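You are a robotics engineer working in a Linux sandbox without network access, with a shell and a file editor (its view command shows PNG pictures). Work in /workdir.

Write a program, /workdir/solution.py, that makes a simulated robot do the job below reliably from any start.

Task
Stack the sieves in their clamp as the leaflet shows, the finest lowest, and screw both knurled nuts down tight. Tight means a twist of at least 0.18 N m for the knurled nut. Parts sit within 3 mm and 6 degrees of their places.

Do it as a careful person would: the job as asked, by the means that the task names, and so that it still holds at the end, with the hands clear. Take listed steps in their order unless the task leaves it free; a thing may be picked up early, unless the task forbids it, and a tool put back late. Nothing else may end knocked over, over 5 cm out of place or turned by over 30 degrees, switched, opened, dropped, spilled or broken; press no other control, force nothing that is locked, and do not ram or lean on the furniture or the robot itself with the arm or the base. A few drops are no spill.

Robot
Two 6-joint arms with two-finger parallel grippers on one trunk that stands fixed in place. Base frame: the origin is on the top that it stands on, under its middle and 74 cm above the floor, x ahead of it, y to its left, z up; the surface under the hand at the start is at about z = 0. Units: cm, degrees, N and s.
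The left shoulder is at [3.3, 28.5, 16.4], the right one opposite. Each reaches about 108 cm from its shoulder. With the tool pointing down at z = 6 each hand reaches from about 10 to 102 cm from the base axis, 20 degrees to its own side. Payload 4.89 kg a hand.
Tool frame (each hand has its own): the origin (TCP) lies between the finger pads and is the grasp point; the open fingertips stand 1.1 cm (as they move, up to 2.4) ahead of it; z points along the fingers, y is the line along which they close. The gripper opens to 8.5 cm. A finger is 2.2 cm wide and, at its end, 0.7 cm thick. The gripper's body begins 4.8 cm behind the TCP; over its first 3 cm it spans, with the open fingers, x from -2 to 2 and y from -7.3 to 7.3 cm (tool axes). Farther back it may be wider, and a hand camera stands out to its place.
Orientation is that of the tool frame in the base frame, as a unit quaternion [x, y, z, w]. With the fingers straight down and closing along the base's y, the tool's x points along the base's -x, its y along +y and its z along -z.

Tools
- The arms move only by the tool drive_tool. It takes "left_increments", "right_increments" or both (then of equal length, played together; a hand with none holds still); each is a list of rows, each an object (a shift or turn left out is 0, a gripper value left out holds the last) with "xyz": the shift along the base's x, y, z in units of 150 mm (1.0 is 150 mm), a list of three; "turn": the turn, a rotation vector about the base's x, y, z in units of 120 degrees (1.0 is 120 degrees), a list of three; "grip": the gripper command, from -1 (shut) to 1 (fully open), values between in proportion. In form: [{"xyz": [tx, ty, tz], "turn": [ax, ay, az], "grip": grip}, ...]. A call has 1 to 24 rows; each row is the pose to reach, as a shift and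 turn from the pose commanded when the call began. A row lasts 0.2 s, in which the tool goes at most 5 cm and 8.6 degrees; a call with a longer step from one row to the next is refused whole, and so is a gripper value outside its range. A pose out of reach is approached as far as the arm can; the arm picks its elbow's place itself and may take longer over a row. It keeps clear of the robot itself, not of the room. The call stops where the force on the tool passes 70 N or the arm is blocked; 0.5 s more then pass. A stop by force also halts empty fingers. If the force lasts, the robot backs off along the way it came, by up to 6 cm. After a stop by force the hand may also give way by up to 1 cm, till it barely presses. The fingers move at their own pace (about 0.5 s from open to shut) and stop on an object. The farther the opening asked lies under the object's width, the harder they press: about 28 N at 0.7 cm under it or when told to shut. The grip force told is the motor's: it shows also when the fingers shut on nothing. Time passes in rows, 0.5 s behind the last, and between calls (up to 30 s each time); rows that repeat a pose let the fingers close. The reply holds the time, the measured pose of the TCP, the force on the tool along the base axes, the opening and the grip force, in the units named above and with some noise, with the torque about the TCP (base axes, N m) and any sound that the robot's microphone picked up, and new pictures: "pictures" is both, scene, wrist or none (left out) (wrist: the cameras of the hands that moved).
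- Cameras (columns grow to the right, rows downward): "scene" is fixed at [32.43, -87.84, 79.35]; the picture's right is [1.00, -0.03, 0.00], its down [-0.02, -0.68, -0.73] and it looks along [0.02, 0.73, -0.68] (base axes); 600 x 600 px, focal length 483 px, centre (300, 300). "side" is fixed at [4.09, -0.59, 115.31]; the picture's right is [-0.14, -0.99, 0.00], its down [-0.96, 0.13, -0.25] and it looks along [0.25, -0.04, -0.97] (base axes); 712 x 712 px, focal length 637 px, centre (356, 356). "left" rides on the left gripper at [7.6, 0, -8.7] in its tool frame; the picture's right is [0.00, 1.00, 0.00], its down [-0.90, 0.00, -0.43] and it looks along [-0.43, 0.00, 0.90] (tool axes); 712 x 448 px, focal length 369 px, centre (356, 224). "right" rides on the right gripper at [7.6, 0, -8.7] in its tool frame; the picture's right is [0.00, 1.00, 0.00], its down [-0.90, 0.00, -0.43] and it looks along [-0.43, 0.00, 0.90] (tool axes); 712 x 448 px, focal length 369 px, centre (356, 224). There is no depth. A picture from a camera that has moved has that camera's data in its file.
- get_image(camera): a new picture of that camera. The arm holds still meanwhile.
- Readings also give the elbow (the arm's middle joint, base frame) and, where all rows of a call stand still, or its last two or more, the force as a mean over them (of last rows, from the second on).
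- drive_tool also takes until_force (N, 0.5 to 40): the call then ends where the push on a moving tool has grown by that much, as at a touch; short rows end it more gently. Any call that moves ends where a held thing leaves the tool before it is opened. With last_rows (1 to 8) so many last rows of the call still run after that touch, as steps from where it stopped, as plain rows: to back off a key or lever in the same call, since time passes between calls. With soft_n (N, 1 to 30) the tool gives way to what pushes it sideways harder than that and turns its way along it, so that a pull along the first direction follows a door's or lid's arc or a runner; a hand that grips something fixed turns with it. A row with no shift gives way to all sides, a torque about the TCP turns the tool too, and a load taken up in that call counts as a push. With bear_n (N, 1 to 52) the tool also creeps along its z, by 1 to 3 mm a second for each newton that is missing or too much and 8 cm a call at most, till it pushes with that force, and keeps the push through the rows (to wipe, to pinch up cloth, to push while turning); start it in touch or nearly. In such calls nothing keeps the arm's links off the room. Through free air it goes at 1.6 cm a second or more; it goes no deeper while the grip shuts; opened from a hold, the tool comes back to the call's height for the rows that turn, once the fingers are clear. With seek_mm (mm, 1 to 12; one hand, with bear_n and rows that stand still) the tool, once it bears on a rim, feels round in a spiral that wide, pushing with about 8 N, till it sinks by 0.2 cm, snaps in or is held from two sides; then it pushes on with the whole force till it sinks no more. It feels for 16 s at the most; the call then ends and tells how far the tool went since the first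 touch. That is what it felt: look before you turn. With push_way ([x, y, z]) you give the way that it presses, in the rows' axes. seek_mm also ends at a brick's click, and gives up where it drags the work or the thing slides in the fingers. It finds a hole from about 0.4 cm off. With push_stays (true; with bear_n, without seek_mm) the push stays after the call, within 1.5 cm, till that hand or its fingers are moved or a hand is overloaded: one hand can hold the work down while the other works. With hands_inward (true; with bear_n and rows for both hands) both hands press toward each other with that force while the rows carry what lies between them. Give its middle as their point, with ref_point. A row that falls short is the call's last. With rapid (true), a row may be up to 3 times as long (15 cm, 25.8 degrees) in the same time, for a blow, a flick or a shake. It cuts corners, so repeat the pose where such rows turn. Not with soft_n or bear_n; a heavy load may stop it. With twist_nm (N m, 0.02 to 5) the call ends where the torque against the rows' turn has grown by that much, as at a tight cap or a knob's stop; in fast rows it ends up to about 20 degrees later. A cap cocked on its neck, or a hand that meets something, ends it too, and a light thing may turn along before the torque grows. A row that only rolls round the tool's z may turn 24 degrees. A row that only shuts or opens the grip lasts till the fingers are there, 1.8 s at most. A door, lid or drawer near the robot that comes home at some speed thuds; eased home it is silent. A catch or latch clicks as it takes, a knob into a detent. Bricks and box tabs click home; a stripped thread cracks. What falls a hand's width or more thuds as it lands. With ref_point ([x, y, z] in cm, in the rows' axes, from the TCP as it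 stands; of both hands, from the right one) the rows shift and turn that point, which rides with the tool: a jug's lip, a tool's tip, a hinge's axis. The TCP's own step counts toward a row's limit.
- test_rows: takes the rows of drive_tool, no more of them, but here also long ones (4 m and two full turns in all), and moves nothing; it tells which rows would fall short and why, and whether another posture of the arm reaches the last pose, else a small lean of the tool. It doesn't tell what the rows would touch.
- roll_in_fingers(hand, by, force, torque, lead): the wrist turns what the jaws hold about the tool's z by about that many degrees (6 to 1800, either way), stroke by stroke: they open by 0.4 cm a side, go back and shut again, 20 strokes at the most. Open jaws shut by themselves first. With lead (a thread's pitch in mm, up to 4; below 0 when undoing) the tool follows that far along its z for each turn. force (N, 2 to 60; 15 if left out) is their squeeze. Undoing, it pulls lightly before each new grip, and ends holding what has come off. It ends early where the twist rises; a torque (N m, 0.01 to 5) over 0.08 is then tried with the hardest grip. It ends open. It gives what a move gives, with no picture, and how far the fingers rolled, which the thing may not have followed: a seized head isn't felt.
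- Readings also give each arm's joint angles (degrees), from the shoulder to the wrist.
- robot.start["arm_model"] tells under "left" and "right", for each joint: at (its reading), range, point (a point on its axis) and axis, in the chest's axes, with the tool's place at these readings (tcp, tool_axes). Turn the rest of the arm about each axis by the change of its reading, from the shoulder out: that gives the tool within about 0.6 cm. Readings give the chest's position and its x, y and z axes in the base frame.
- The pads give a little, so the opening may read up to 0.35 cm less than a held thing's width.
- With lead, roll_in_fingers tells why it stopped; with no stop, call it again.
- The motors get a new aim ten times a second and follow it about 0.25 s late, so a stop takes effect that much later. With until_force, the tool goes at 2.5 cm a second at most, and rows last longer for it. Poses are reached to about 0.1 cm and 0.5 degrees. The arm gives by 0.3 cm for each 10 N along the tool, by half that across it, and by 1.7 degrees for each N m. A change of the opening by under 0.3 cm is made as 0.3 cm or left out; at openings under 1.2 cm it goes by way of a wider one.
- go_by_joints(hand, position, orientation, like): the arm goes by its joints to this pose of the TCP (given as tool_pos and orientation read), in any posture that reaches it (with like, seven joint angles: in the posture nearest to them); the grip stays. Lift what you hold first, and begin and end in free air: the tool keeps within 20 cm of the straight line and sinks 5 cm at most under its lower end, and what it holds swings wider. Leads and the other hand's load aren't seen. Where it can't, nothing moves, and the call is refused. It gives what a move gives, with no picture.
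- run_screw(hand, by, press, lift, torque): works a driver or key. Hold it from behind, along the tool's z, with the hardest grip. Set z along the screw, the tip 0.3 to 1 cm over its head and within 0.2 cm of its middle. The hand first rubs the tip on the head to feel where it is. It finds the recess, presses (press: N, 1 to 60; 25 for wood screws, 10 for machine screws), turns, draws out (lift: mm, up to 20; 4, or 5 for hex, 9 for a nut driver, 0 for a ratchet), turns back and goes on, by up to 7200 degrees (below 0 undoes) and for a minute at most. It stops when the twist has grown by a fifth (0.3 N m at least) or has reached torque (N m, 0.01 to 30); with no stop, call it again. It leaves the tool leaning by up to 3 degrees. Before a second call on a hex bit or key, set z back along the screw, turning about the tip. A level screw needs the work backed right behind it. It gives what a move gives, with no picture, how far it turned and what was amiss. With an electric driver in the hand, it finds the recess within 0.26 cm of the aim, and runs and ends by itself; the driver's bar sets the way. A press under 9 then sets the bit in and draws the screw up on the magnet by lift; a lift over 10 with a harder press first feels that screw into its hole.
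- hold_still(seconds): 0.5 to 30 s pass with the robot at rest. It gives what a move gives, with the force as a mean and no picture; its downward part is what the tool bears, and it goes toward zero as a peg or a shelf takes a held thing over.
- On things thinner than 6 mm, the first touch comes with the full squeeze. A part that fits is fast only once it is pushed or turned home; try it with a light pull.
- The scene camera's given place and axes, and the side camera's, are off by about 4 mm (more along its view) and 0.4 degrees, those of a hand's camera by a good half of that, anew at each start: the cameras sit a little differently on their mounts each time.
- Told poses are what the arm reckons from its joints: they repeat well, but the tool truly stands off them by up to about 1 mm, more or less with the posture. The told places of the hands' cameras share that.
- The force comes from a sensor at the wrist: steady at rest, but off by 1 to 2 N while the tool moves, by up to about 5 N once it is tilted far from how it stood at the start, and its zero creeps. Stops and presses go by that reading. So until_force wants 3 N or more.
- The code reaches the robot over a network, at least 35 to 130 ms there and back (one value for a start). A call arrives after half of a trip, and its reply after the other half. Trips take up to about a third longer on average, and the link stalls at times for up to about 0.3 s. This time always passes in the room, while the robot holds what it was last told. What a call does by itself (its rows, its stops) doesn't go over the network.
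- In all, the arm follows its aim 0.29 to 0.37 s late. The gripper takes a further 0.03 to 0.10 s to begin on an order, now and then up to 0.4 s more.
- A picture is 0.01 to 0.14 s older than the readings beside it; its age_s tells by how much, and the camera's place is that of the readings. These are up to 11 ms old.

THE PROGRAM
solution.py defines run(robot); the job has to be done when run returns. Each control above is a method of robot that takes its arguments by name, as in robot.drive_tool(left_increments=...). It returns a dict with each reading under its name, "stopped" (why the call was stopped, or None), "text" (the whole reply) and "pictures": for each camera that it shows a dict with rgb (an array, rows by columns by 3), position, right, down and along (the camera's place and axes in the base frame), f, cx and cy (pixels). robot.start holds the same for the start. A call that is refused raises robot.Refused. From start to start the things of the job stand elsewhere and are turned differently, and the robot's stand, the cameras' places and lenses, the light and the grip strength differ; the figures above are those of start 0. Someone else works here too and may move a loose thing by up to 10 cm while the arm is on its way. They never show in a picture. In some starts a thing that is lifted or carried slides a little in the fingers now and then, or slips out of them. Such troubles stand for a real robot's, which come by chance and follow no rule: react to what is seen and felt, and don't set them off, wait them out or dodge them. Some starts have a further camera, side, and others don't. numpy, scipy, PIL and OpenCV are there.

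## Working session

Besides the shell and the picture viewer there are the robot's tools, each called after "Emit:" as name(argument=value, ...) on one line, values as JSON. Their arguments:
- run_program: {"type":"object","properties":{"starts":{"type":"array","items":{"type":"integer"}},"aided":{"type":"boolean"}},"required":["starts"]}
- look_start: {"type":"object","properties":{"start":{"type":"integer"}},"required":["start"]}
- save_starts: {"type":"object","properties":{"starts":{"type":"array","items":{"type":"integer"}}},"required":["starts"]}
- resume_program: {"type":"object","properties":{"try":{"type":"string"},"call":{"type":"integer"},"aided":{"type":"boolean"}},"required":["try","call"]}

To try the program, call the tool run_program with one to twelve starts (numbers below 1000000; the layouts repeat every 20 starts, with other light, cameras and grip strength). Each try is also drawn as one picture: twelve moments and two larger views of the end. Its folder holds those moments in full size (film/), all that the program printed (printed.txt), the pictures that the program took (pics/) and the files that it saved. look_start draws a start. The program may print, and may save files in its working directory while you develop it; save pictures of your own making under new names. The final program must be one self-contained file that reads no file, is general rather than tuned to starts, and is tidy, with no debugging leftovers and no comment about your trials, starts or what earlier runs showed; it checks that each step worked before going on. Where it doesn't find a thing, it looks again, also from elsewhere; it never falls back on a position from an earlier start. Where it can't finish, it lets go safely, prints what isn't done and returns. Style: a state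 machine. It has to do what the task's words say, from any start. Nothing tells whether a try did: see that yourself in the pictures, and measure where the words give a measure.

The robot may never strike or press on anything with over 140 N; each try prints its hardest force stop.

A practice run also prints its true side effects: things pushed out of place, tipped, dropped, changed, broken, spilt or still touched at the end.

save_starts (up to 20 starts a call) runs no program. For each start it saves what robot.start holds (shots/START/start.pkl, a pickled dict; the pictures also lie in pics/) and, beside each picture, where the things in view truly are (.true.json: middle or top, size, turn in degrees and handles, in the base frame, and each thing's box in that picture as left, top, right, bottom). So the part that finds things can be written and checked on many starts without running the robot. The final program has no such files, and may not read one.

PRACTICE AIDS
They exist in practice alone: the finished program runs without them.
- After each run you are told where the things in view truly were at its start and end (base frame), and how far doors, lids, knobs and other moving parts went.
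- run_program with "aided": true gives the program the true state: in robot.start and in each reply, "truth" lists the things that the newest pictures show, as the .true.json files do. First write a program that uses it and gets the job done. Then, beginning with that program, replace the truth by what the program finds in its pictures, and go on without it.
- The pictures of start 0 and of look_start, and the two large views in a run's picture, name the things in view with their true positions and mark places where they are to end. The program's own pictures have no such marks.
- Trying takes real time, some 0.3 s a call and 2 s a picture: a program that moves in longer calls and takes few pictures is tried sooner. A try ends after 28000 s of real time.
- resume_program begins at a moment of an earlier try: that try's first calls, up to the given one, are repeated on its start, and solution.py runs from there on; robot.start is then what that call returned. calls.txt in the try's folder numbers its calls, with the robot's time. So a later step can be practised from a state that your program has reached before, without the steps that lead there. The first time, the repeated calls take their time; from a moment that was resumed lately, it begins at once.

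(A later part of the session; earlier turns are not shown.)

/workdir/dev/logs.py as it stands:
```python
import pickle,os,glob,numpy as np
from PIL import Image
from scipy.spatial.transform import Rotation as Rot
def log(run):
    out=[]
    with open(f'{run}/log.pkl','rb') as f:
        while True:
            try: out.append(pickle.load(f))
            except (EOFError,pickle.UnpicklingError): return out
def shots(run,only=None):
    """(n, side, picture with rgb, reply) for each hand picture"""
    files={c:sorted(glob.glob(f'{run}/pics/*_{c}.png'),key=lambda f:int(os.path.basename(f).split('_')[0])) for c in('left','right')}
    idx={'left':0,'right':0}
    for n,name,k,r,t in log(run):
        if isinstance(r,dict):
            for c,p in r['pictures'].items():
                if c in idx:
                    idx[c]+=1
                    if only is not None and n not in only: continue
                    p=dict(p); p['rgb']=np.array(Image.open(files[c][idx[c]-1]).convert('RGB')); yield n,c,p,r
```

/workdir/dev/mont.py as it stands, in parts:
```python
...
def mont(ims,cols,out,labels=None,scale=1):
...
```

Emit:
run_program(starts=[414,416,409,408,400,401,402,403,404,405,406,407])

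```text
start 414: the program ran to its end; ended at 659 s after 375 calls; force stops 0; side effects: none; picture: runs/036_start414/film.png
truly, at the start (base frame, cm): sieve clamp middle [52.7, 14.6, 2.8], turned 131.0 degrees; collecting pan middle [13.5, -6.5, 1.3], turned -55.0 degrees; purple sieve middle [33.5, -47.5, 1.3], turned -134.0 degrees; blue sieve middle [32.8, 18.6, 1.3], turned -122.0 degrees; teal sieve middle [12.8, -54.3, 1.3], turned -103.0 degrees; green sieve middle [23.8, 2.4, 1.3], turned -86.0 degrees; yellow sieve middle [14.0, -26.1, 1.3], turned -107.0 degrees; orange sieve middle [35.3, 6.3, 1.3], turned -50.0 degrees; red sieve middle [23.1, -45.1, 1.3], turned -74.0 degrees; sieve lid middle [20.6, 17.7, 1.2], turned -108.0 degrees; clamp bar middle [53.1, 1.3, 0.7], turned -65.0 degrees; thick washer middle [31.3, -3.5, 0.5], turned -81.0 degrees; thick washer middle [42.5, -25.4, 0.5], turned -111.0 degrees; knurled nut middle [39.3, -37.5, 0.8], turned -167.0 degrees; knurled nut middle [48.9, -43.9, 0.8], turned -173.0 degrees; leaflet middle [65.3, -21.0, 13.3], turned -99.0 degrees
truly, at the end (base frame, cm): sieve clamp middle [39.3, 3.3, 11.9], turned 129.0 degrees; collecting pan middle [39.3, 3.3, 3.2], turned 5.0 degrees; purple sieve middle [39.3, 3.3, 5.2], turned -49.0 degrees; blue sieve middle [39.3, 3.3, 7.2], turned -52.0 degrees; teal sieve middle [39.3, 3.3, 9.2], turned -50.0 degrees; green sieve middle [39.3, 3.3, 11.2], turned -51.0 degrees; yellow sieve middle [39.3, 3.3, 13.2], turned -49.0 degrees; orange sieve middle [39.3, 3.3, 15.2], turned -51.0 degrees; red sieve middle [39.3, 3.3, 17.2], turned -50.0 degrees; sieve lid middle [39.3, 3.3, 19.1], turned -144.0 degrees; clamp bar middle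 [39.3, 3.4, 21.1], turned -51.0 degrees; thick washer middle [34.9, 8.7, 22.3], turned -47.0 degrees; thick washer middle [43.7, -2.2, 22.3], turned -75.0 degrees; knurled nut middle [34.8, 8.7, 24.4], turned -149.0 degrees; knurled nut middle [43.7, -2.1, 24.4], turned -160.0 degrees
done: the sieves are stacked and both nuts are tight
208 MB real 1453 s, sim 659 s, 375 calls

start 416: the program ran to its end; ended at 647 s after 363 calls; force stops 0; side effects: none; picture: runs/036_start416/film.png
truly, at the start (base frame, cm): sieve clamp middle [26.3, -10.0, 11.9], turned -76.0 degrees; collecting pan middle [12.4, -0.4, 1.3], turned -71.0 degrees; purple sieve middle [35.5, -35.6, 1.3], turned -129.0 degrees; blue sieve middle [30.3, 23.9, 1.3], turned -87.0 degrees; teal sieve middle [28.2, -45.1, 1.3], turned -94.0 degrees; green sieve middle [22.5, 12.2, 1.3], turned -102.0 degrees; yellow sieve middle [26.2, -26.0, 1.3], turned -87.0 degrees; orange sieve middle [42.5, 15.4, 1.3], turned -67.0 degrees; red sieve middle [13.4, -27.6, 1.3], turned -29.0 degrees; sieve lid middle [16.4, 23.2, 1.2], turned -60.0 degrees; clamp bar middle [45.8, 1.4, 0.7], turned -104.0 degrees; thick washer middle [34.7, 10.6, 0.5], turned -107.0 degrees; thick washer middle [37.6, -26.7, 0.5], turned -77.0 degrees; knurled nut middle [44.0, -22.3, 0.8], turned -174.0 degrees; knurled nut middle [43.1, -32.3, 0.8], turned 146.0 degrees; leaflet middle [63.6, -3.1, 13.3], turned -95.0 degrees
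truly, at the end (base frame, cm): sieve clamp middle [26.3, -10.0, 11.9], turned -76.0 degrees; collecting pan middle [26.3, -9.9, 3.2], turned -37.0 degrees; purple sieve middle [26.3, -9.9, 5.2], turned -75.0 degrees; blue sieve middle [26.3, -10.0, 7.2], turned -76.0 degrees; teal sieve middle [26.3, -9.9, 9.2], turned -75.0 degrees; green sieve middle [26.4, -9.9, 11.2], turned -77.0 degrees; yellow sieve middle [26.4, -9.9, 13.2], turned -77.0 degrees; orange sieve middle [26.4, -9.9, 15.2], turned -76.0 degrees; red sieve middle [26.4, -9.9, 17.2], turned -76.0 degrees; sieve lid middle [26.4, -9.9, 19.1], turned -81.0 degrees; clamp bar middle [26.3, -9.9, 21.1], turned -76.0 degrees; thick washer middle [24.6, -3.2, 22.3], turned -158.0 degrees; thick washer middle [28.0, -16.7, 22.3], turned -97.0 degrees; knurled nut middle [24.6, -3.2, 24.4], turned -153.0 degrees; knurled nut middle [28.1, -16.7, 24.4], turned 170.0 degrees
done: the sieves are stacked and both nuts are tight
209 MB real 1406 s, sim 647 s, 363 calls

start 409: the program ran to its end; ended at 667 s after 367 calls; force stops 0; side effects: none; picture: runs/036_start409/film.png
truly, at the start (base frame, cm): sieve clamp middle [27.7, -10.0, 11.9], turned -106.0 degrees; collecting pan middle [24.9, 5.1, 1.3], turned -83.0 degrees; purple sieve middle [33.4, -32.7, 1.3], turned -96.0 degrees; blue sieve middle [30.2, 27.8, 1.3], turned -100.0 degrees; teal sieve middle [35.0, -41.9, 1.3], turned -95.0 degrees; green sieve middle [11.0, 6.8, 1.3], turned -126.0 degrees; yellow sieve middle [12.6, -17.8, 1.3], turned -95.0 degrees; orange sieve middle [22.9, 17.1, 1.3], turned -100.0 degrees; red sieve middle [18.2, -29.6, 1.3], turned -87.0 degrees; sieve lid middle [13.9,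 18.9, 1.2], turned -106.0 degrees; clamp bar middle [44.2, 14.3, 0.7], turned -96.0 degrees; thick washer middle [45.3, -5.9, 0.5], turned -108.0 degrees; thick washer middle [26.2, -26.3, 0.5], turned -88.0 degrees; knurled nut middle [41.7, -25.1, 0.8], turned 167.0 degrees; knurled nut middle [43.1, -37.7, 0.8], turned -162.0 degrees; leaflet middle [61.6, -4.0, 13.3], turned -86.0 degrees
truly, at the end (base frame, cm): sieve clamp middle [27.7, -10.0, 11.9], turned -106.0 degrees; collecting pan middle [27.7, -10.0, 3.2], turned -104.0 degrees; purple sieve middle [27.8, -10.0, 5.2], turned -106.0 degrees; blue sieve middle [27.7, -10.0, 7.2], turned -107.0 degrees; teal sieve middle [27.8, -10.0, 9.2], turned -106.0 degrees; green sieve middle [27.8, -10.0, 11.2], turned -106.0 degrees; yellow sieve middle [27.8, -10.0, 13.2], turned -106.0 degrees; orange sieve middle [27.8, -10.0, 15.2], turned -106.0 degrees; red sieve middle [27.8, -9.9, 17.2], turned -105.0 degrees; sieve lid middle [27.9, -9.9, 19.1], turned -122.0 degrees; clamp bar middle [27.8, -10.0, 21.1], turned -106.0 degrees; thick washer middle [25.8, -16.7, 22.3], turned -80.0 degrees; thick washer middle [29.7, -3.4, 22.3], turned -173.0 degrees; knurled nut middle [29.6, -3.3, 24.4], turned -179.0 degrees; knurled nut middle [25.8, -16.8, 24.4], turned -134.0 degrees
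done: the sieves are stacked and both nuts are tight
206 MB real 1489 s, sim 666 s, 367 calls

start 408: the program ran to its end; ended at 741 s after 404 calls; force stops 0; side effects: none; picture: runs/036_start408/film.png
truly, at the start (base frame, cm): sieve clamp middle [31.0, -20.5, 11.9], turned -96.0 degrees; collecting pan middle [12.8, -8.9, 1.3], turned -61.0 degrees; purple sieve middle [34.2, -44.4, 1.3], turned -103.0 degrees; blue sieve middle [33.0, 17.2, 1.3], turned -107.0 degrees; teal sieve middle [19.5, -54.9, 1.3], turned -123.0 degrees; green sieve middle [22.5, 5.8, 1.3], turned -108.0 degrees; yellow sieve middle [11.8, -30.6, 1.3], turned -99.0 degrees; orange sieve middle [32.7, 5.4, 1.3], turned -51.0 degrees; red sieve middle [19.3, -42.4, 1.3], turned -92.0 degrees; sieve lid middle [12.0, 10.1, 1.2], turned -107.0 degrees; clamp bar middle [42.9, 4.6, 0.7], turned -97.0 degrees; thick washer middle [45.5, -8.6, 0.5], turned -111.0 degrees; thick washer middle [21.4, -34.6, 0.5], turned -75.0 degrees; knurled nut middle [48.2, -36.0, 0.8], turned -161.0 degrees; knurled nut middle [43.5, -47.9, 0.8], turned -151.0 degrees; leaflet middle [61.9, -10.4, 13.3], turned -97.0 degrees
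truly, at the end (base frame, cm): sieve clamp middle [31.0, -20.5, 11.9], turned -96.0 degrees; collecting pan middle [31.0, -20.5, 3.2], turned -52.0 degrees; purple sieve middle [31.1, -20.5, 5.2], turned -96.0 degrees; blue sieve middle [31.1, -20.5, 7.2], turned -96.0 degrees; teal sieve middle [31.1, -20.5, 9.2], turned -98.0 degrees; green sieve middle [31.1, -20.6, 11.2], turned -97.0 degrees; yellow sieve middle [31.1, -20.6, 13.2], turned -95.0 degrees; orange sieve middle [31.2, -20.6, 15.2], turned -98.0 degrees; red sieve middle [31.2, -20.5, 17.2], turned -96.0 degrees; sieve lid middle [31.2, -20.5, 19.1], turned -104.0 degrees; clamp bar middle [31.0, -20.5, 21.1], turned -96.0 degrees; thick washer middle [31.9, -13.5, 22.3], turned -162.0 degrees; thick washer middle [30.2, -27.4, 22.3], turned -65.0 degrees; knurled nut middle [31.8, -13.6, 24.4], turned -137.0 degrees; knurled nut middle [30.2, -27.5, 24.4], turned -147.0 degrees
done: the sieves are stacked and both nuts are tight
206 MB real 1511 s, sim 741 s, 404 calls

start 400: the program ran to its end; ended at 691 s after 380 calls; force stops 0; side effects: none; picture: runs/036_start400/film.png
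truly, at the start (base frame, cm): sieve clamp middle [27.6, -8.9, 11.9], turned -93.0 degrees; collecting pan middle [17.1, 2.0, 1.3], turned -95.0 degrees; purple sieve middle [33.7, -36.5, 1.3], turned -120.0 degrees; blue sieve middle [24.0, 28.6, 1.3], turned -85.0 degrees; teal sieve middle [18.3, -46.0, 1.3], turned -78.0 degrees; green sieve middle [24.6, 17.1, 1.3], turned -99.0 degrees; yellow sieve middle [18.8, -24.6, 1.3], turned -112.0 degrees; orange sieve middle [37.8, 15.5, 1.3], turned -101.0 degrees; red sieve middle [18.0, -33.9, 1.3], turned -55.0 degrees; sieve lid middle [16.0, 12.1, 1.2], turned -116.0 degrees; clamp bar middle [43.8, -0.3, 0.7], turned -116.0 degrees; thick washer middle [23.3, 7.5, 0.5], turned -118.0 degrees; thick washer middle [44.1, -22.0, 0.5], turned -81.0 degrees; knurled nut middle [38.4, -20.8, 0.8], turned 178.0 degrees; knurled nut middle [44.5, -32.1, 0.8], turned 159.0 degrees; leaflet middle [64.8, -13.4, 13.3], turned -91.0 degrees
truly, at the end (base frame, cm): sieve clamp middle [27.6, -8.9, 11.9], turned -93.0 degrees; collecting pan middle [27.6, -8.9, 3.2], turned -103.0 degrees; purple sieve middle [27.6, -8.9, 5.2], turned -92.0 degrees; blue sieve middle [27.7, -8.9, 7.2], turned -94.0 degrees; teal sieve middle [27.7, -8.9, 9.2], turned -92.0 degrees; green sieve middle [27.7, -8.9, 11.2], turned -94.0 degrees; yellow sieve middle [27.7, -8.9, 13.2], turned -94.0 degrees; orange sieve middle [27.7, -8.9, 15.2], turned -94.0 degrees; red sieve middle [27.8, -8.9, 17.2], turned -92.0 degrees; sieve lid middle [27.8, -8.9, 19.1], turned -165.0 degrees; clamp bar middle [27.6, -8.9, 21.1], turned -93.0 degrees; thick washer middle [28.0, -1.9, 22.3], turned -160.0 degrees; thick washer middle [27.2, -15.9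, 22.3], turned -88.0 degrees; knurled nut middle [28.0, -1.9, 24.4], turned -160.0 degrees; knurled nut middle [27.2, -15.9, 24.4], turned -170.0 degrees
done: the sieves are stacked and both nuts are tight
206 MB real 1461 s, sim 691 s, 380 calls

start 401: the program ran to its end; ended at 709 s after 404 calls; force stops 0; side effects: none; picture: runs/036_start401/film.png
truly, at the start (base frame, cm): sieve clamp middle [26.7, 0.6, 11.9], turned -107.0 degrees; collecting pan middle [21.0, 15.9, 1.3], turned -81.0 degrees; purple sieve middle [37.1, -26.2, 1.3], turned -101.0 degrees; blue sieve middle [39.0, 37.0, 1.3], turned -108.0 degrees; teal sieve middle [14.1, -24.4, 1.3], turned -125.0 degrees; green sieve middle [24.2, 25.4, 1.3], turned -94.0 degrees; yellow sieve middle [27.0, -16.0, 1.3], turned -80.0 degrees; orange sieve middle [34.1, 23.2, 1.3], turned -83.0 degrees; red sieve middle [28.8, -26.3, 1.3], turned -81.0 degrees; sieve lid middle [15.4, 27.1, 1.2], turned -56.0 degrees; clamp bar middle [41.7, 12.1, 0.7], turned -84.0 degrees; thick washer middle [27.7, 17.8, 0.5], turned -87.0 degrees; thick washer middle [38.7, -12.4, 0.5], turned -70.0 degrees; knurled nut middle [40.9, -18.9, 0.8], turned 156.0 degrees; knurled nut middle [47.7, -17.8, 0.8], turned 170.0 degrees; leaflet middle [59.4, 7.9, 13.3], turned -79.0 degrees
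truly, at the end (base frame, cm): sieve clamp middle [26.7, 0.6, 11.9], turned -107.0 degrees; collecting pan middle [26.7, 0.6, 3.2], turned -132.0 degrees; purple sieve middle [26.7, 0.7, 5.2], turned -106.0 degrees; blue sieve middle [26.7, 0.6, 7.2], turned -108.0 degrees; teal sieve middle [26.7, 0.6, 9.2], turned -108.0 degrees; green sieve middle [26.7, 0.6, 11.2], turned -106.0 degrees; yellow sieve middle [26.8, 0.6, 13.2], turned -106.0 degrees; orange sieve middle [26.7, 0.6, 15.2], turned -108.0 degrees; red sieve middle [26.7, 0.6, 17.2], turned -106.0 degrees; sieve lid middle [26.7, 0.5, 19.1], turned -57.0 degrees; clamp bar middle [26.7, 0.6, 21.1], turned -106.0 degrees; thick washer middle [28.7, 7.2, 22.3], turned -123.0 degrees; thick washer middle [24.7, -6.1, 22.3], turned -28.0 degrees; knurled nut middle [24.7, -6.1, 24.4], turned -154.0 degrees; knurled nut middle [28.7, 7.3, 24.4], turned -21.0 degrees
setback: the right arm was stopped in row 3 (right hand): the held thing left the tool; the commanded pose is now the measured one
setback: the right arm was stopped in row 4 (right hand): the held thing left the tool; the commanded pose is now the measured one
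setback: the left arm was stopped in row 12 (left hand): the held thing left the tool; the commanded pose is now the measured one
done: the sieves are stacked and both nuts are tight
207 MB real 1489 s, sim 709 s, 404 calls

start 402: the program ran to its end; ended at 839 s after 456 calls; force stops 0; side effects: none; picture: runs/036_start402/film.png
truly, at the start (base frame, cm): sieve clamp middle [24.6, -9.7, 11.9], turned -115.0 degrees; collecting pan middle [18.1, 6.9, 1.3], turned -89.0 degrees; purple sieve middle [44.3, -26.2, 1.3], turned -140.0 degrees; blue sieve middle [42.4, 17.6, 1.3], turned -99.0 degrees; teal sieve middle [37.9, -41.0, 1.3], turned -88.0 degrees; green sieve middle [19.4, 15.8, 1.3], turned -72.0 degrees; yellow sieve middle [18.3, -26.0, 1.3], turned -94.0 degrees; orange sieve middle [30.9, 14.8, 1.3], turned -99.0 degrees; red sieve middle [25.5, -35.8, 1.3], turned -64.0 degrees; sieve lid middle [20.1, 27.9, 1.2], turned -87.0 degrees; clamp bar middle [43.3, -3.3, 0.7], turned -125.0 degrees; thick washer middle [28.3, 5.3, 0.5], turned -82.0 degrees; thick washer middle [28.8, -27.4, 0.5], turned -101.0 degrees; knurled nut middle [42.7, -18.6, 0.8], turned 141.0 degrees; knurled nut middle [46.1, -36.8, 0.8], turned -168.0 degrees; leaflet middle [62.8, -16.2, 13.3], turned -87.0 degrees
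truly, at the end (base frame, cm): sieve clamp middle [24.6, -9.7, 11.9], turned -115.0 degrees; collecting pan middle [24.6, -9.8, 3.2], turned -140.0 degrees; purple sieve middle [24.6, -9.8, 5.2], turned -113.0 degrees; blue sieve middle [24.6, -9.8, 7.2], turned -115.0 degrees; teal sieve middle [24.6, -9.8, 9.2], turned -114.0 degrees; green sieve middle [24.6, -9.7, 11.2], turned -116.0 degrees; yellow sieve middle [24.6, -9.7, 13.2], turned -114.0 degrees; orange sieve middle [24.6, -9.6, 15.2], turned -116.0 degrees; red sieve middle [24.6, -9.6, 17.2], turned -114.0 degrees; sieve lid middle [24.6, -9.5, 19.1], turned -97.0 degrees; clamp bar middle [24.6, -9.8, 21.1], turned -115.0 degrees; thick washer middle [27.6, -3.4, 22.3], turned -108.0 degrees; thick washer middle [21.6, -16.1, 22.3], turned -67.0 degrees; knurled nut middle [27.6, -3.4, 24.4], turned -48.0 degrees; knurled nut middle [21.6, -16.1, 24.4], turned -162.0 degrees
setback: the green does not find its seat
setback: the right arm was stopped in row 3 (right hand): the held thing left the tool; the commanded pose is now the measured one
done: the sieves are stacked and both nuts are tight
207 MB real 2101 s, sim 838 s, 456 calls

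start 403: the program ran to its end; ended at 539 s after 314 calls; force stops 0; side effects: none; picture: runs/036_start403/film.png
truly, at the start (base frame, cm): sieve clamp middle [26.5, -14.5, 11.9], turned -126.0 degrees; collecting pan middle [21.4, 1.1, 1.3], turned -78.0 degrees; purple sieve middle [39.3, -39.7, 1.3], turned -96.0 degrees; blue sieve middle [36.1, 22.0, 1.3], turned -103.0 degrees; teal sieve middle [35.2, -52.8, 1.3], turned -68.0 degrees; green sieve middle [22.1, 13.5, 1.3], turned -102.0 degrees; yellow sieve middle [24.2, -30.7, 1.3], turned -68.0 degrees; orange sieve middle [35.1, 8.9, 1.3], turned -92.0 degrees; red sieve middle [29.7, -41.3, 1.3], turned -99.0 degrees; sieve lid middle [13.3, 19.6, 1.2], turned -129.0 degrees; clamp bar middle [43.2, 3.6, 0.7], turned -96.0 degrees; thick washer middle [29.0, -0.9, 0.5], turned -77.0 degrees; thick washer middle [35.3, -30.2, 0.5], turned -65.0 degrees; knurled nut middle [42.0, -29.2, 0.8], turned 177.0 degrees; knurled nut middle [52.3, -33.1, 0.8], turned -164.0 degrees; leaflet middle [61.9, -5.5, 13.3], turned -90.0 degrees
truly, at the end (base frame, cm): sieve clamp middle [26.5, -14.5, 11.9], turned -126.0 degrees; collecting pan middle [26.5, -14.5, 3.2], turned -139.0 degrees; purple sieve middle [26.5, -14.5, 5.2], turned -125.0 degrees; blue sieve middle [26.5, -14.5, 7.2], turned -125.0 degrees; teal sieve middle [26.6, -14.5, 9.2], turned -125.0 degrees; green sieve middle [26.6, -14.5, 11.2], turned -125.0 degrees; yellow sieve middle [26.6, -14.5, 13.2], turned -127.0 degrees; orange sieve middle [26.5, -14.5, 15.2], turned -127.0 degrees; red sieve middle [26.5, -14.5, 17.2], turned -126.0 degrees; sieve lid middle [26.6, -14.6, 19.1], turned -161.0 degrees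; clamp bar middle [26.5, -14.5, 21.1], turned -126.0 degrees; thick washer middle [30.6, -8.8, 22.3], turned -22.0 degrees; thick washer middle [22.4, -20.2, 22.3], turned -75.0 degrees; knurled nut middle [30.6, -8.8, 24.4], turned -174.0 degrees; knurled nut middle [22.4, -20.2, 24.4], turned -161.0 degrees
done: the sieves are stacked and both nuts are tight
207 MB real 1198 s, sim 539 s, 314 calls

start 404: the program ran to its end; ended at 720 s after 385 calls; force stops 0; side effects: none; picture: runs/036_start404/film.png
truly, at the start (base frame, cm): sieve clamp middle [24.5, 0.6, 11.9], turned -94.0 degrees; collecting pan middle [36.5, 8.3, 1.3], turned -86.0 degrees; purple sieve middle [39.7, -24.6, 1.3], turned -112.0 degrees; blue sieve middle [28.7, 33.7, 1.3], turned -111.0 degrees; teal sieve middle [37.0, -35.7, 1.3], turned -65.0 degrees; green sieve middle [12.6, 19.0, 1.3], turned -67.0 degrees; yellow sieve middle [24.1, -16.9, 1.3], turned -91.0 degrees; orange sieve middle [23.6, 23.8, 1.3], turned -102.0 degrees; red sieve middle [17.2, -27.8, 1.3], turned -86.0 degrees; sieve lid middle [14.8, 29.4, 1.2], turned -108.0 degrees; clamp bar middle [44.5, 14.3, 0.7], turned -83.0 degrees; thick washer middle [23.0, 16.1, 0.5], turned -109.0 degrees; thick washer middle [40.5, -7.3, 0.5], turned -118.0 degrees; knurled nut middle [47.5, -12.3, 0.8], turned -165.0 degrees; knurled nut middle [39.5, -16.8, 0.8], turned -168.0 degrees; leaflet middle [63.1, 3.6, 13.3], turned -89.0 degrees
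truly, at the end (base frame, cm): sieve clamp middle [24.5, 0.6, 11.9], turned -94.0 degrees; collecting pan middle [24.5, 0.6, 3.2], turned -110.0 degrees; purple sieve middle [24.5, 0.6, 5.2], turned -93.0 degrees; blue sieve middle [24.5, 0.6, 7.2], turned -93.0 degrees; teal sieve middle [24.4, 0.6, 9.2], turned -93.0 degrees; green sieve middle [24.4, 0.6, 11.2], turned -93.0 degrees; yellow sieve middle [24.4, 0.6, 13.2], turned -93.0 degrees; orange sieve middle [24.4, 0.6, 15.2], turned -92.0 degrees; red sieve middle [24.4, 0.6, 17.2], turned -94.0 degrees; sieve lid middle [24.4, 0.6, 19.1], turned -111.0 degrees; clamp bar middle [24.5, 0.6, 21.1], turned -94.0 degrees; thick washer middle [24.9, 7.6, 22.3], turned -81.0 degrees; thick washer middle [24.0, -6.4, 22.3], turned -76.0 degrees; knurled nut middle [24.9, 7.6, 24.4], turned -148.0 degrees; knurled nut middle [24.0, -6.4, 24.4], turned -166.0 degrees
done: the sieves are stacked and both nuts are tight
206 MB real 1516 s, sim 720 s, 385 calls

start 405: the program ran to its end; ended at 644 s after 374 calls; force stops 0; side effects: none; picture: runs/036_start405/film.png
truly, at the start (base frame, cm): sieve clamp middle [28.4, -1.4, 11.9], turned -94.0 degrees; collecting pan middle [14.7, 15.3, 1.3], turned -110.0 degrees; purple sieve middle [33.3, -29.9, 1.3], turned -89.0 degrees; blue sieve middle [34.8, 35.0, 1.3], turned -113.0 degrees; teal sieve middle [24.4, -35.1, 1.3], turned -69.0 degrees; green sieve middle [24.7, 29.0, 1.3], turned -80.0 degrees; yellow sieve middle [15.3, -16.4, 1.3], turned -76.0 degrees; orange sieve middle [33.2, 25.7, 1.3], turned -70.0 degrees; red sieve middle [16.0, -24.4, 1.3], turned -87.0 degrees; sieve lid middle [14.7, 24.3, 1.2], turned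 -79.0 degrees; clamp bar middle [39.6, 12.3, 0.7], turned -90.0 degrees; thick washer middle [26.0, 17.3, 0.5], turned -102.0 degrees; thick washer middle [30.7, -18.8, 0.5], turned -55.0 degrees; knurled nut middle [37.8, -9.2, 0.8], turned -179.0 degrees; knurled nut middle [49.7, -17.2, 0.8], turned 179.0 degrees; leaflet middle [58.9, 9.9, 13.3], turned -80.0 degrees
truly, at the end (base frame, cm): sieve clamp middle [28.4, -1.4, 11.9], turned -94.0 degrees; collecting pan middle [28.4, -1.4, 3.2], turned -134.0 degrees; purple sieve middle [28.5, -1.4, 5.2], turned -94.0 degrees; blue sieve middle [28.5, -1.4, 7.2], turned -94.0 degrees; teal sieve middle [28.5, -1.4, 9.2], turned -94.0 degrees; green sieve middle [28.5, -1.3, 11.2], turned -95.0 degrees; yellow sieve middle [28.5, -1.3, 13.2], turned -95.0 degrees; orange sieve middle [28.5, -1.3, 15.2], turned -94.0 degrees; red sieve middle [28.5, -1.3, 17.2], turned -93.0 degrees; sieve lid middle [28.5, -1.3, 19.1], turned -58.0 degrees; clamp bar middle [28.4, -1.4, 21.1], turned -95.0 degrees; thick washer middle [28.9, 5.6, 22.3], turned -142.0 degrees; thick washer middle [27.9, -8.3, 22.3], turned -20.0 degrees; knurled nut middle [28.9, 5.6, 24.4], turned -152.0 degrees; knurled nut middle [27.9, -8.3, 24.4], turned -146.0 degrees
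done: the sieves are stacked and both nuts are tight
206 MB real 1385 s, sim 644 s, 374 calls

start 406: the program ran to its end; ended at 683 s after 385 calls; force stops 0; side effects: none; picture: runs/036_start406/film.png
truly, at the start (base frame, cm): sieve clamp middle [26.8, -10.8, 11.9], turned -96.0 degrees; collecting pan middle [19.3, 5.8, 1.3], turned -118.0 degrees; purple sieve middle [41.3, -35.9, 1.3], turned -140.0 degrees; blue sieve middle [39.2, 27.3, 1.3], turned -102.0 degrees; teal sieve middle [31.0, -48.7, 1.3], turned -92.0 degrees; green sieve middle [23.6, 15.0, 1.3], turned -99.0 degrees; yellow sieve middle [12.0, -17.1, 1.3], turned -51.0 degrees; orange sieve middle [33.8, 12.2, 1.3], turned -100.0 degrees; red sieve middle [13.9, -27.9, 1.3], turned -75.0 degrees; sieve lid middle [14.0, 20.2, 1.2], turned -96.0 degrees; clamp bar middle [42.5, 6.8, 0.7], turned -76.0 degrees; thick washer middle [38.2, -7.6, 0.5], turned -123.0 degrees; thick washer middle [28.6, -26.7, 0.5], turned -123.0 degrees; knurled nut middle [42.4, -20.5, 0.8], turned 159.0 degrees; knurled nut middle [48.3, -27.0, 0.8], turned 163.0 degrees; leaflet middle [60.7, 0.1, 13.3], turned -86.0 degrees
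truly, at the end (base frame, cm): sieve clamp middle [26.8, -10.8, 11.9], turned -96.0 degrees; collecting pan middle [26.8, -10.8, 3.2], turned -159.0 degrees; purple sieve middle [26.8, -10.8, 5.2], turned -96.0 degrees; blue sieve middle [26.8, -10.8, 7.2], turned -97.0 degrees; teal sieve middle [26.8, -10.8, 9.2], turned -97.0 degrees; green sieve middle [26.8, -10.8, 11.2], turned -97.0 degrees; yellow sieve middle [26.8, -10.8, 13.2], turned -96.0 degrees; orange sieve middle [26.8, -10.8, 15.2], turned -96.0 degrees; red sieve middle [26.8, -10.8, 17.2], turned -95.0 degrees; sieve lid middle [26.8, -10.9, 19.1], turned -118.0 degrees; clamp bar middle [26.8, -10.7, 21.1], turned -96.0 degrees; thick washer middle [27.5, -3.9, 22.3], turned -132.0 degrees; thick washer middle [26.0, -17.8, 22.3], turned -99.0 degrees; knurled nut middle [27.6, -3.9, 24.4], turned 178.0 degrees; knurled nut middle [26.0, -17.8, 24.4], turned 147.0 degrees
done: the sieves are stacked and both nuts are tight
207 MB real 1480 s, sim 683 s, 385 calls

start 407: the program ran to its end; ended at 591 s after 343 calls; force stops 0; side effects: none; picture: runs/036_start407/film.png
truly, at the start (base frame, cm): sieve clamp middle [27.4, -9.9, 11.9], turned -80.0 degrees; collecting pan middle [15.3, 1.8, 1.3], turned -64.0 degrees; purple sieve middle [40.2, -36.8, 1.3], turned -120.0 degrees; blue sieve middle [33.1, 25.3, 1.3], turned -79.0 degrees; teal sieve middle [31.9, -48.6, 1.3], turned -94.0 degrees; green sieve middle [24.6, 7.8, 1.3], turned -102.0 degrees; yellow sieve middle [17.7, -25.7, 1.3], turned -51.0 degrees; orange sieve middle [32.7, 14.7, 1.3], turned -81.0 degrees; red sieve middle [27.9, -38.0, 1.3], turned -67.0 degrees; sieve lid middle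 [23.7, 22.3, 1.2], turned -85.0 degrees; clamp bar middle [43.5, 14.0, 0.7], turned -110.0 degrees; thick washer middle [37.2, -0.6, 0.5], turned -105.0 degrees; thick washer middle [33.6, -26.7, 0.5], turned -83.0 degrees; knurled nut middle [45.9, -25.8, 0.8], turned -171.0 degrees; knurled nut middle [38.8, -25.4, 0.8], turned 172.0 degrees; leaflet middle [63.0, 1.9, 13.3], turned -98.0 degrees
truly, at the end (base frame, cm): sieve clamp middle [27.4, -9.9, 11.9], turned -81.0 degrees; collecting pan middle [27.4, -9.9, 3.2], turned 26.0 degrees; purple sieve middle [27.4, -9.8, 5.2], turned -79.0 degrees; blue sieve middle [27.4, -9.8, 7.2], turned -81.0 degrees; teal sieve middle [27.4, -9.8, 9.2], turned -81.0 degrees; green sieve middle [27.5, -9.8, 11.2], turned -81.0 degrees; yellow sieve middle [27.5, -9.7, 13.2], turned -79.0 degrees; orange sieve middle [27.5, -9.7, 15.2], turned -81.0 degrees; red sieve middle [27.4, -9.7, 17.2], turned -82.0 degrees; sieve lid middle [27.4, -9.7, 19.1], turned -125.0 degrees; clamp bar middle [27.4, -9.9, 21.1], turned -81.0 degrees; thick washer middle [26.2, -2.9, 22.3], turned -135.0 degrees; thick washer middle [28.5, -16.8, 22.3], turned -58.0 degrees; knurled nut middle [28.5, -16.8, 24.4], turned -146.0 degrees; knurled nut middle [26.2, -3.0, 24.4], turned 179.0 degrees
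done: the sieves are stacked and both nuts are tight
206 MB real 1368 s, sim 590 s, 343 calls
```

```bash
cd /workdir; grep -n -B28 -A32 "does not find" runs/036_start402/trace.txt | cut -c1-160
```

```text
101-[135 261s]    measure [0.26 0.01 2.66] tilt 1.2 a 215.0
102-[135 261s]    underside green 0.88 at [ 24.99  -9.78  13.44 -59.74   1.01] stop True
103-[137 267s]    measure [0.26 0.01 2.66] tilt 1.2 a 215.0
104-[137 267s]    underside green 0.88 at [ 25.    -9.79  13.44 -59.74   1.01] stop True
105-[140 271s]    measure [0.26 0.01 2.66] tilt 1.2 a 215.0
106-[140 271s]    underside green 0.94 at [ 24.31 -10.12  13.49 -59.84   0.92] stop True
107-[142 277s]    measure [0.26 0.01 2.66] tilt 1.2 a 215.0
108-[142 277s]    underside green 0.91 at [ 24.36 -10.16  13.44 -60.01   0.52] stop True
109-[144 284s]    measure [0.26 0.01 2.66] tilt 1.2 a 215.0
110-[144 284s]    underside green 0.91 at [ 24.39 -10.16  13.45 -60.01   0.62] stop True
111-[147 288s]    measure [0.26 0.02 2.66] tilt 1.2 a 215.0
112-[147 288s]    underside green 0.95 at [ 24.26  -9.46  13.5  -60.1    0.87] stop True
113-[149 294s]    measure [0.26 0.02 2.66] tilt 1.2 a 215.0
114-[149 294s]    underside green 0.96 at [ 24.31  -9.47  13.46 -60.1   -0.08] stop True
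115-[151 300s]    measure [0.26 0.02 2.66] tilt 1.2 a 215.0
116-[151 300s]    underside green 0.97 at [ 24.3   -9.47  13.46 -60.1   -0.24] stop True
117-[154 305s]    measure [0.25 0.03 2.66] tilt 1.2 a 215.0
118-[154 305s]    underside green 0.89 at [ 24.82 -10.11  13.45 -60.1    1.32] stop True
119-[156 311s]    measure [0.25 0.03 2.66] tilt 1.2 a 215.0
120-[156 311s]    underside green 0.88 at [ 24.87 -10.15  13.44 -60.16   1.24] stop True
121-[158 317s]    measure [0.25 0.03 2.66] tilt 1.2 a 215.0
122-[158 317s]    underside green 0.88 at [ 24.88 -10.16  13.44 -60.1    1.24] stop True
123-[161 321s]    measure [0.25 0.02 2.66] tilt 1.2 a 215.0
124-[161 321s]    underside green 0.94 at [ 24.9   -9.49  13.5  -60.1    1.24] stop True
125-[163 328s]    measure [0.25 0.02 2.66] tilt 1.2 a 215.0
126-[163 328s]    underside green 0.92 at [ 24.92  -9.49  13.46 -59.74   0.75] stop True
127-[165 334s]    measure [0.25 0.03 2.66] tilt 1.2 a 215.0
128-[165 334s]    underside green 0.92 at [ 24.89  -9.49  13.46 -59.74   0.75] stop True
129:[165 334s] SETBACK the green does not find its seat
130-[165 334s] RECOVER green 
131-[166 336s] SET_ASIDE green 
132-[168 340s]    measure [0.25 0.02 2.92] tilt 1.2 a 215.0
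133-[172 349s] APPROACH green 
134-[172 349s] HOVER green 
135-[174 350s] GRASP green left pick [ 38.11  21.83   2.99 -60.     0.  ] place 0.0 -59.97296560713417 part [38.11 21.83  0.  ] 155.0
136-[179 358s] CARRY green 
137-[181 362s]    measure [-0.01 -0.02  2.98] tilt -0.2 a 215.0
138-[181 362s]    refit_clamp 0.03 [24.6  -9.71 -0.  ] a-115.0 lean0.0 v0.82 f0.88
139-[181 362s] STACK green 
140-[182 365s]    measure [-0.02 -0.02  2.98] tilt -0.2 a 215.0
141-[182 365s]    rim [-0.04  0.09]
142-[185 370s]    measure [ 0.01 -0.02  2.91] tilt -0.6 a 215.0
143-[185 370s]    underside green 0.10 at [ 24.57  -9.63  12.9  -60.1   -0.37] stop True
144-[185 370s] RELEASE green 
145-[186 372s] INSPECT green 
146-[187 373s]    part_at_seat green [-0.05  0.06  0.06] lean0.8 f0.73
147-[188 375s] APPROACH yellow 
148-[188 375s] HOVER yellow 
149-[192 384s] GRASP yellow right pick [ 18.71 -25.81   3.16  30.   -25.  ] place None None part [ 18.32 -26.04   0.  ] None
150-[197 392s] SET_ASIDE yellow 
151-[199 396s]    measure [-0.95  0.    3.01] tilt -25.0 a None
152-[203 406s] APPROACH yellow 
153-[203 406s] HOVER yellow 
154-[205 408s] HOVER yellow 
155-[207 411s] GRASP yellow right pick [ 36.04 -24.04   2.99  86.     0.  ] place 0.0 10.033238940420716 part [ 36.04 -24.04   0.  ] 231.0
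156-[212 419s] CARRY yellow 
157-[214 424s]    measure [-0.04  0.    2.99] tilt -0.4 a 145.0
158-[214 424s]    refit_clamp 0.07 [24.5  -9.77 -0.  ] a-115.2 lean0.2 v0.85 f0.87
159-[214 424s] STACK yellow 
160-[215 426s]    measure [-0.04  0.    2.99] tilt -0.4 a 145.0
161-[215 426s]    rim [-0.02  0.18]
```

```bash
cd /workdir && grep -n -B4 -A12 "SETBACK" runs/036_start401/trace.txt | cut -c1-150 | head -80; nproc; uptime
```

```text
51-[70 124s] APPROACH teal 
52-[70 124s] HOVER teal 
53-[74 133s] GRASP teal right pick [ 14.15 -24.14   3.14  70.   -15.  ] place None None part [ 14.05 -24.41   0.  ] None
54-[79 142s]    stop: stopped in row 3 (right hand): the held thing left the tool; the commanded pose is now the
55:[79 142s] SETBACK the right arm was stopped in row 3 (right hand): the held thing left the tool; the commanded pose is now the measured one
56-[79 142s] RECOVER teal 
57-[81 144s] SEEK teal 
58-[83 147s]    strays [array([ 13., -24.])]
59-[89 156s]    lay teal [ 13.3 -23.9  -0.2] a0.1 lean0.4 v1.00 f0.83 -> [ 13.3  -23.89   0.  ] up [0. 0. 1.] tumbled False
60-[89 156s] APPROACH teal 
61-[89 156s] HOVER teal 
62-[92 170s] GRASP teal right pick [ 13.38 -23.55   3.14  75.   -15.  ] place None None part [ 13.31 -23.83   0.  ] None
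63-[97 179s] SET_ASIDE teal 
64-[99 183s]    measure [-0.52  0.01  3.12] tilt -14.8 a None
65-[103 192s] APPROACH teal 
66-[103 192s] HOVER teal 
67-[108 204s] HOVER teal 
--
228-[326 580s] HOVER nut 
229-[328 584s] GRASP nut right pick [ 47.67 -17.81   2.72  40.     0.  ] place -7.0 53.518894918561315 part [ 47.67 -17.81   0.  ] None
230-[333 592s] CARRY nut 
231-[335 593s]    stop: stopped in row 4 (right hand): the held thing left the tool; the commanded pose is now the
232:[335 593s] SETBACK the right arm was stopped in row 4 (right hand): the held thing left the tool; the commanded pose is now the measured one
233-[335 593s] RECOVER nut 
234-[337 596s] SEEK nut 
235-[339 599s]    strays [array([ 42.4, -13.6])]
236-[345 605s]    lay nut [ 42.51 -13.65   1.41] a36.9 lean177.7 v1.00 f0.80 -> [ 42.53 -13.63   1.6 ] up [-0. -0. -1.] tumbled True
237-[345 605s] APPROACH nut 
238-[345 605s] HOVER nut 
239-[349 619s] GRASP_TUMBLED nut left pick [ 42.73 -12.47   2.75 260.    45.  ] place None None part [ 42.53 -13.63   1.6 ] None
240-[352 625s] SET_ASIDE nut 
241-[359 640s] SEEK nut 
242-[361 644s]    strays [array([38.6, 20.4])]
243-[367 650s]    lay nut [38.48 20.59 -0.02] a59.3 lean1.1 v1.00 f0.89 -> [38.47 20.6   0.  ] up [0. 0. 1.] tumbled False
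244-[367 650s] APPROACH nut 
245-[367 650s] HOVER nut 
246-[369 656s] GRASP nut left pick [38.44 20.58  2.72 60.    0.  ] place -7.0 -36.481105081438685 part [38.44 20.58  0.  ] None
247-[374 664s] CARRY nut 
248-[376 667s]    stop: stopped in row 12 (left hand): the held thing left the tool; the commanded pose is now the
249:[376 667s] SETBACK the left arm was stopped in row 12 (left hand): the held thing left the tool; the commanded pose is now the measured one
250-[376 667s] RECOVER nut 
251-[378 669s] SEEK nut 
252-[380 671s]    strays [array([42.2, 25.8])]
253-[386 677s]    lay nut [42.02 26.03 -0.02] a-120.8 lean1.9 v1.00 f0.92 -> [42.   26.02  0.  ] up [0. 0. 1.] tumbled False
254-[386 677s] APPROACH nut 
255-[386 677s] HOVER nut 
256-[388 684s] GRASP nut left pick [ 41.98  26.01   2.72 335.     0.  ] place -7.0 -36.481105081438685 part [41.98 26.01  0.  ] None
257-[393 693s] CARRY nut 
258-[395 696s]    measure [0.05 0.01 2.71] tilt 0.4 a None
259-[395 696s]    refit_clamp 0.13 [26.69  0.44 -0.  ] a-106.8 lean0.1 v0.91 f0.69
260-[395 696s] FIT_ON_STUD nut 
261-[397 698s]    measure [0.05 0.   2.71] tilt 0.4 a None
2
 12:04:40 up 17:09,  0 users,  load average: 0.09, 0.06, 0.13
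```

```bash
cd /workdir && sed -n 68,102p runs/036_start402/trace.txt | cut -c1-160; python - <<'EOF'
exec(open('dev/env.py').read())
S=list(shots('runs/036_start402'))
print([(n,c) for n,c,p,r in S if 95<n<172])
ims=[p['rgb'].astype(np.uint8) for n,c,p,r in S if 95<n<122]
mont(ims[:9],3,'/workdir/pics/m.png')
EOF
```

```text
[94 167s] GRASP green left pick [ 19.47  15.78   2.99 -16.     0.  ] place 0.0 -60.12925644402095 part [19.47 15.78  0.  ] 199.0
[99 175s] CARRY green 
[101 178s]    measure [ 0.01 -0.02  2.94] tilt 0.1 a 215.0
[101 178s]    refit_clamp 0.06 [24.62 -9.73 -0.  ] a-115.0 lean0.0 v0.82 f0.84
[101 178s] STACK green 
[102 181s]    measure [ 0.   -0.01  2.94] tilt 0.1 a 215.0
[102 181s]    rim [-0.1   0.09]
[105 187s]    measure [ 0.27 -0.01  2.66] tilt 1.2 a 215.0
[105 187s]    underside green 0.38 at [ 24.58  -9.71  12.88 -60.16  -0.11] stop True
[107 193s]    measure [ 0.27 -0.01  2.66] tilt 1.2 a 215.0
[107 193s]    underside green 0.35 at [ 24.59  -9.71  12.85 -60.26  -0.08] stop True
[109 199s]    measure [ 0.27 -0.    2.66] tilt 1.2 a 215.0
[109 199s]    underside green 0.35 at [ 24.6   -9.72  12.85 -60.26  -0.08] stop True
[112 203s]    measure [0.26 0.   2.66] tilt 1.2 a 215.0
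[112 203s]    underside green 0.90 at [ 24.29  -9.76  13.46 -59.75   1.08] stop True
[114 210s]    measure [0.26 0.01 2.66] tilt 1.2 a 215.0
[114 210s]    underside green 0.81 at [ 24.33  -9.77  13.37 -60.02   1.11] stop True
[116 216s]    measure [0.26 0.01 2.66] tilt 1.2 a 215.0
[116 216s]    underside green 0.81 at [ 24.33  -9.76  13.37 -60.02   1.01] stop True
[119 220s]    measure [0.26 0.01 2.66] tilt 1.2 a 215.0
[119 220s]    underside green 0.91 at [ 24.6  -10.11  13.46 -60.16   1.49] stop True
[121 226s]    measure [0.26 0.01 2.66] tilt 1.2 a 215.0
[121 226s]    underside green 0.88 at [ 24.65 -10.16  13.44 -60.01   1.42] stop True
[123 233s]    measure [0.26 0.01 2.66] tilt 1.2 a 215.0
[123 233s]    underside green 0.90 at [ 24.63 -10.15  13.46 -60.17   1.43] stop True
[126 238s]    measure [0.26 0.01 2.66] tilt 1.2 a 215.0
[126 238s]    underside green 0.33 at [ 24.56  -9.52  12.88 -60.1    0.84] stop True
[128 244s]    measure [0.26 0.01 2.66] tilt 1.2 a 215.0
[128 244s]    underside green 0.34 at [ 24.58  -9.57  12.84 -60.26   0.02] stop True
[130 250s]    measure [0.26 0.01 2.66] tilt 1.2 a 215.0
[130 250s]    underside green 0.31 at [ 24.52  -9.54  12.82 -60.26   0.06] stop True
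[133 254s]    measure [0.26 0.01 2.66] tilt 1.2 a 215.0
[133 254s]    underside green 0.92 at [ 25.    -9.76  13.47 -59.75   0.88] stop True
[135 261s]    measure [0.26 0.01 2.66] tilt 1.2 a 215.0
[135 261s]    underside green 0.88 at [ 24.99  -9.78  13.44 -59.74   1.01] stop True
[(96, 'left'), (98, 'left'), (101, 'left'), (102, 'left'), (105, 'left'), (107, 'left'), (109, 'left'), (112, 'left'), (114, 'left'), (116, 'left'), (119, 'left'), (121, 'left'), (123, 'left'), (126, 'left'), (128, 'left'), (130, 'left'), (133, 'left'), (135, 'left'), (137, 'left'), (140, 'left'), (142, 'left'), (144, 'left'), (147, 'left'), (149, 'left'), (151, 'left'), (154, 'left'), (156, 'left'), (158, 'left'), (161, 'left'), (163, 'left'), (165, 'left'), (168, 'left')]
```

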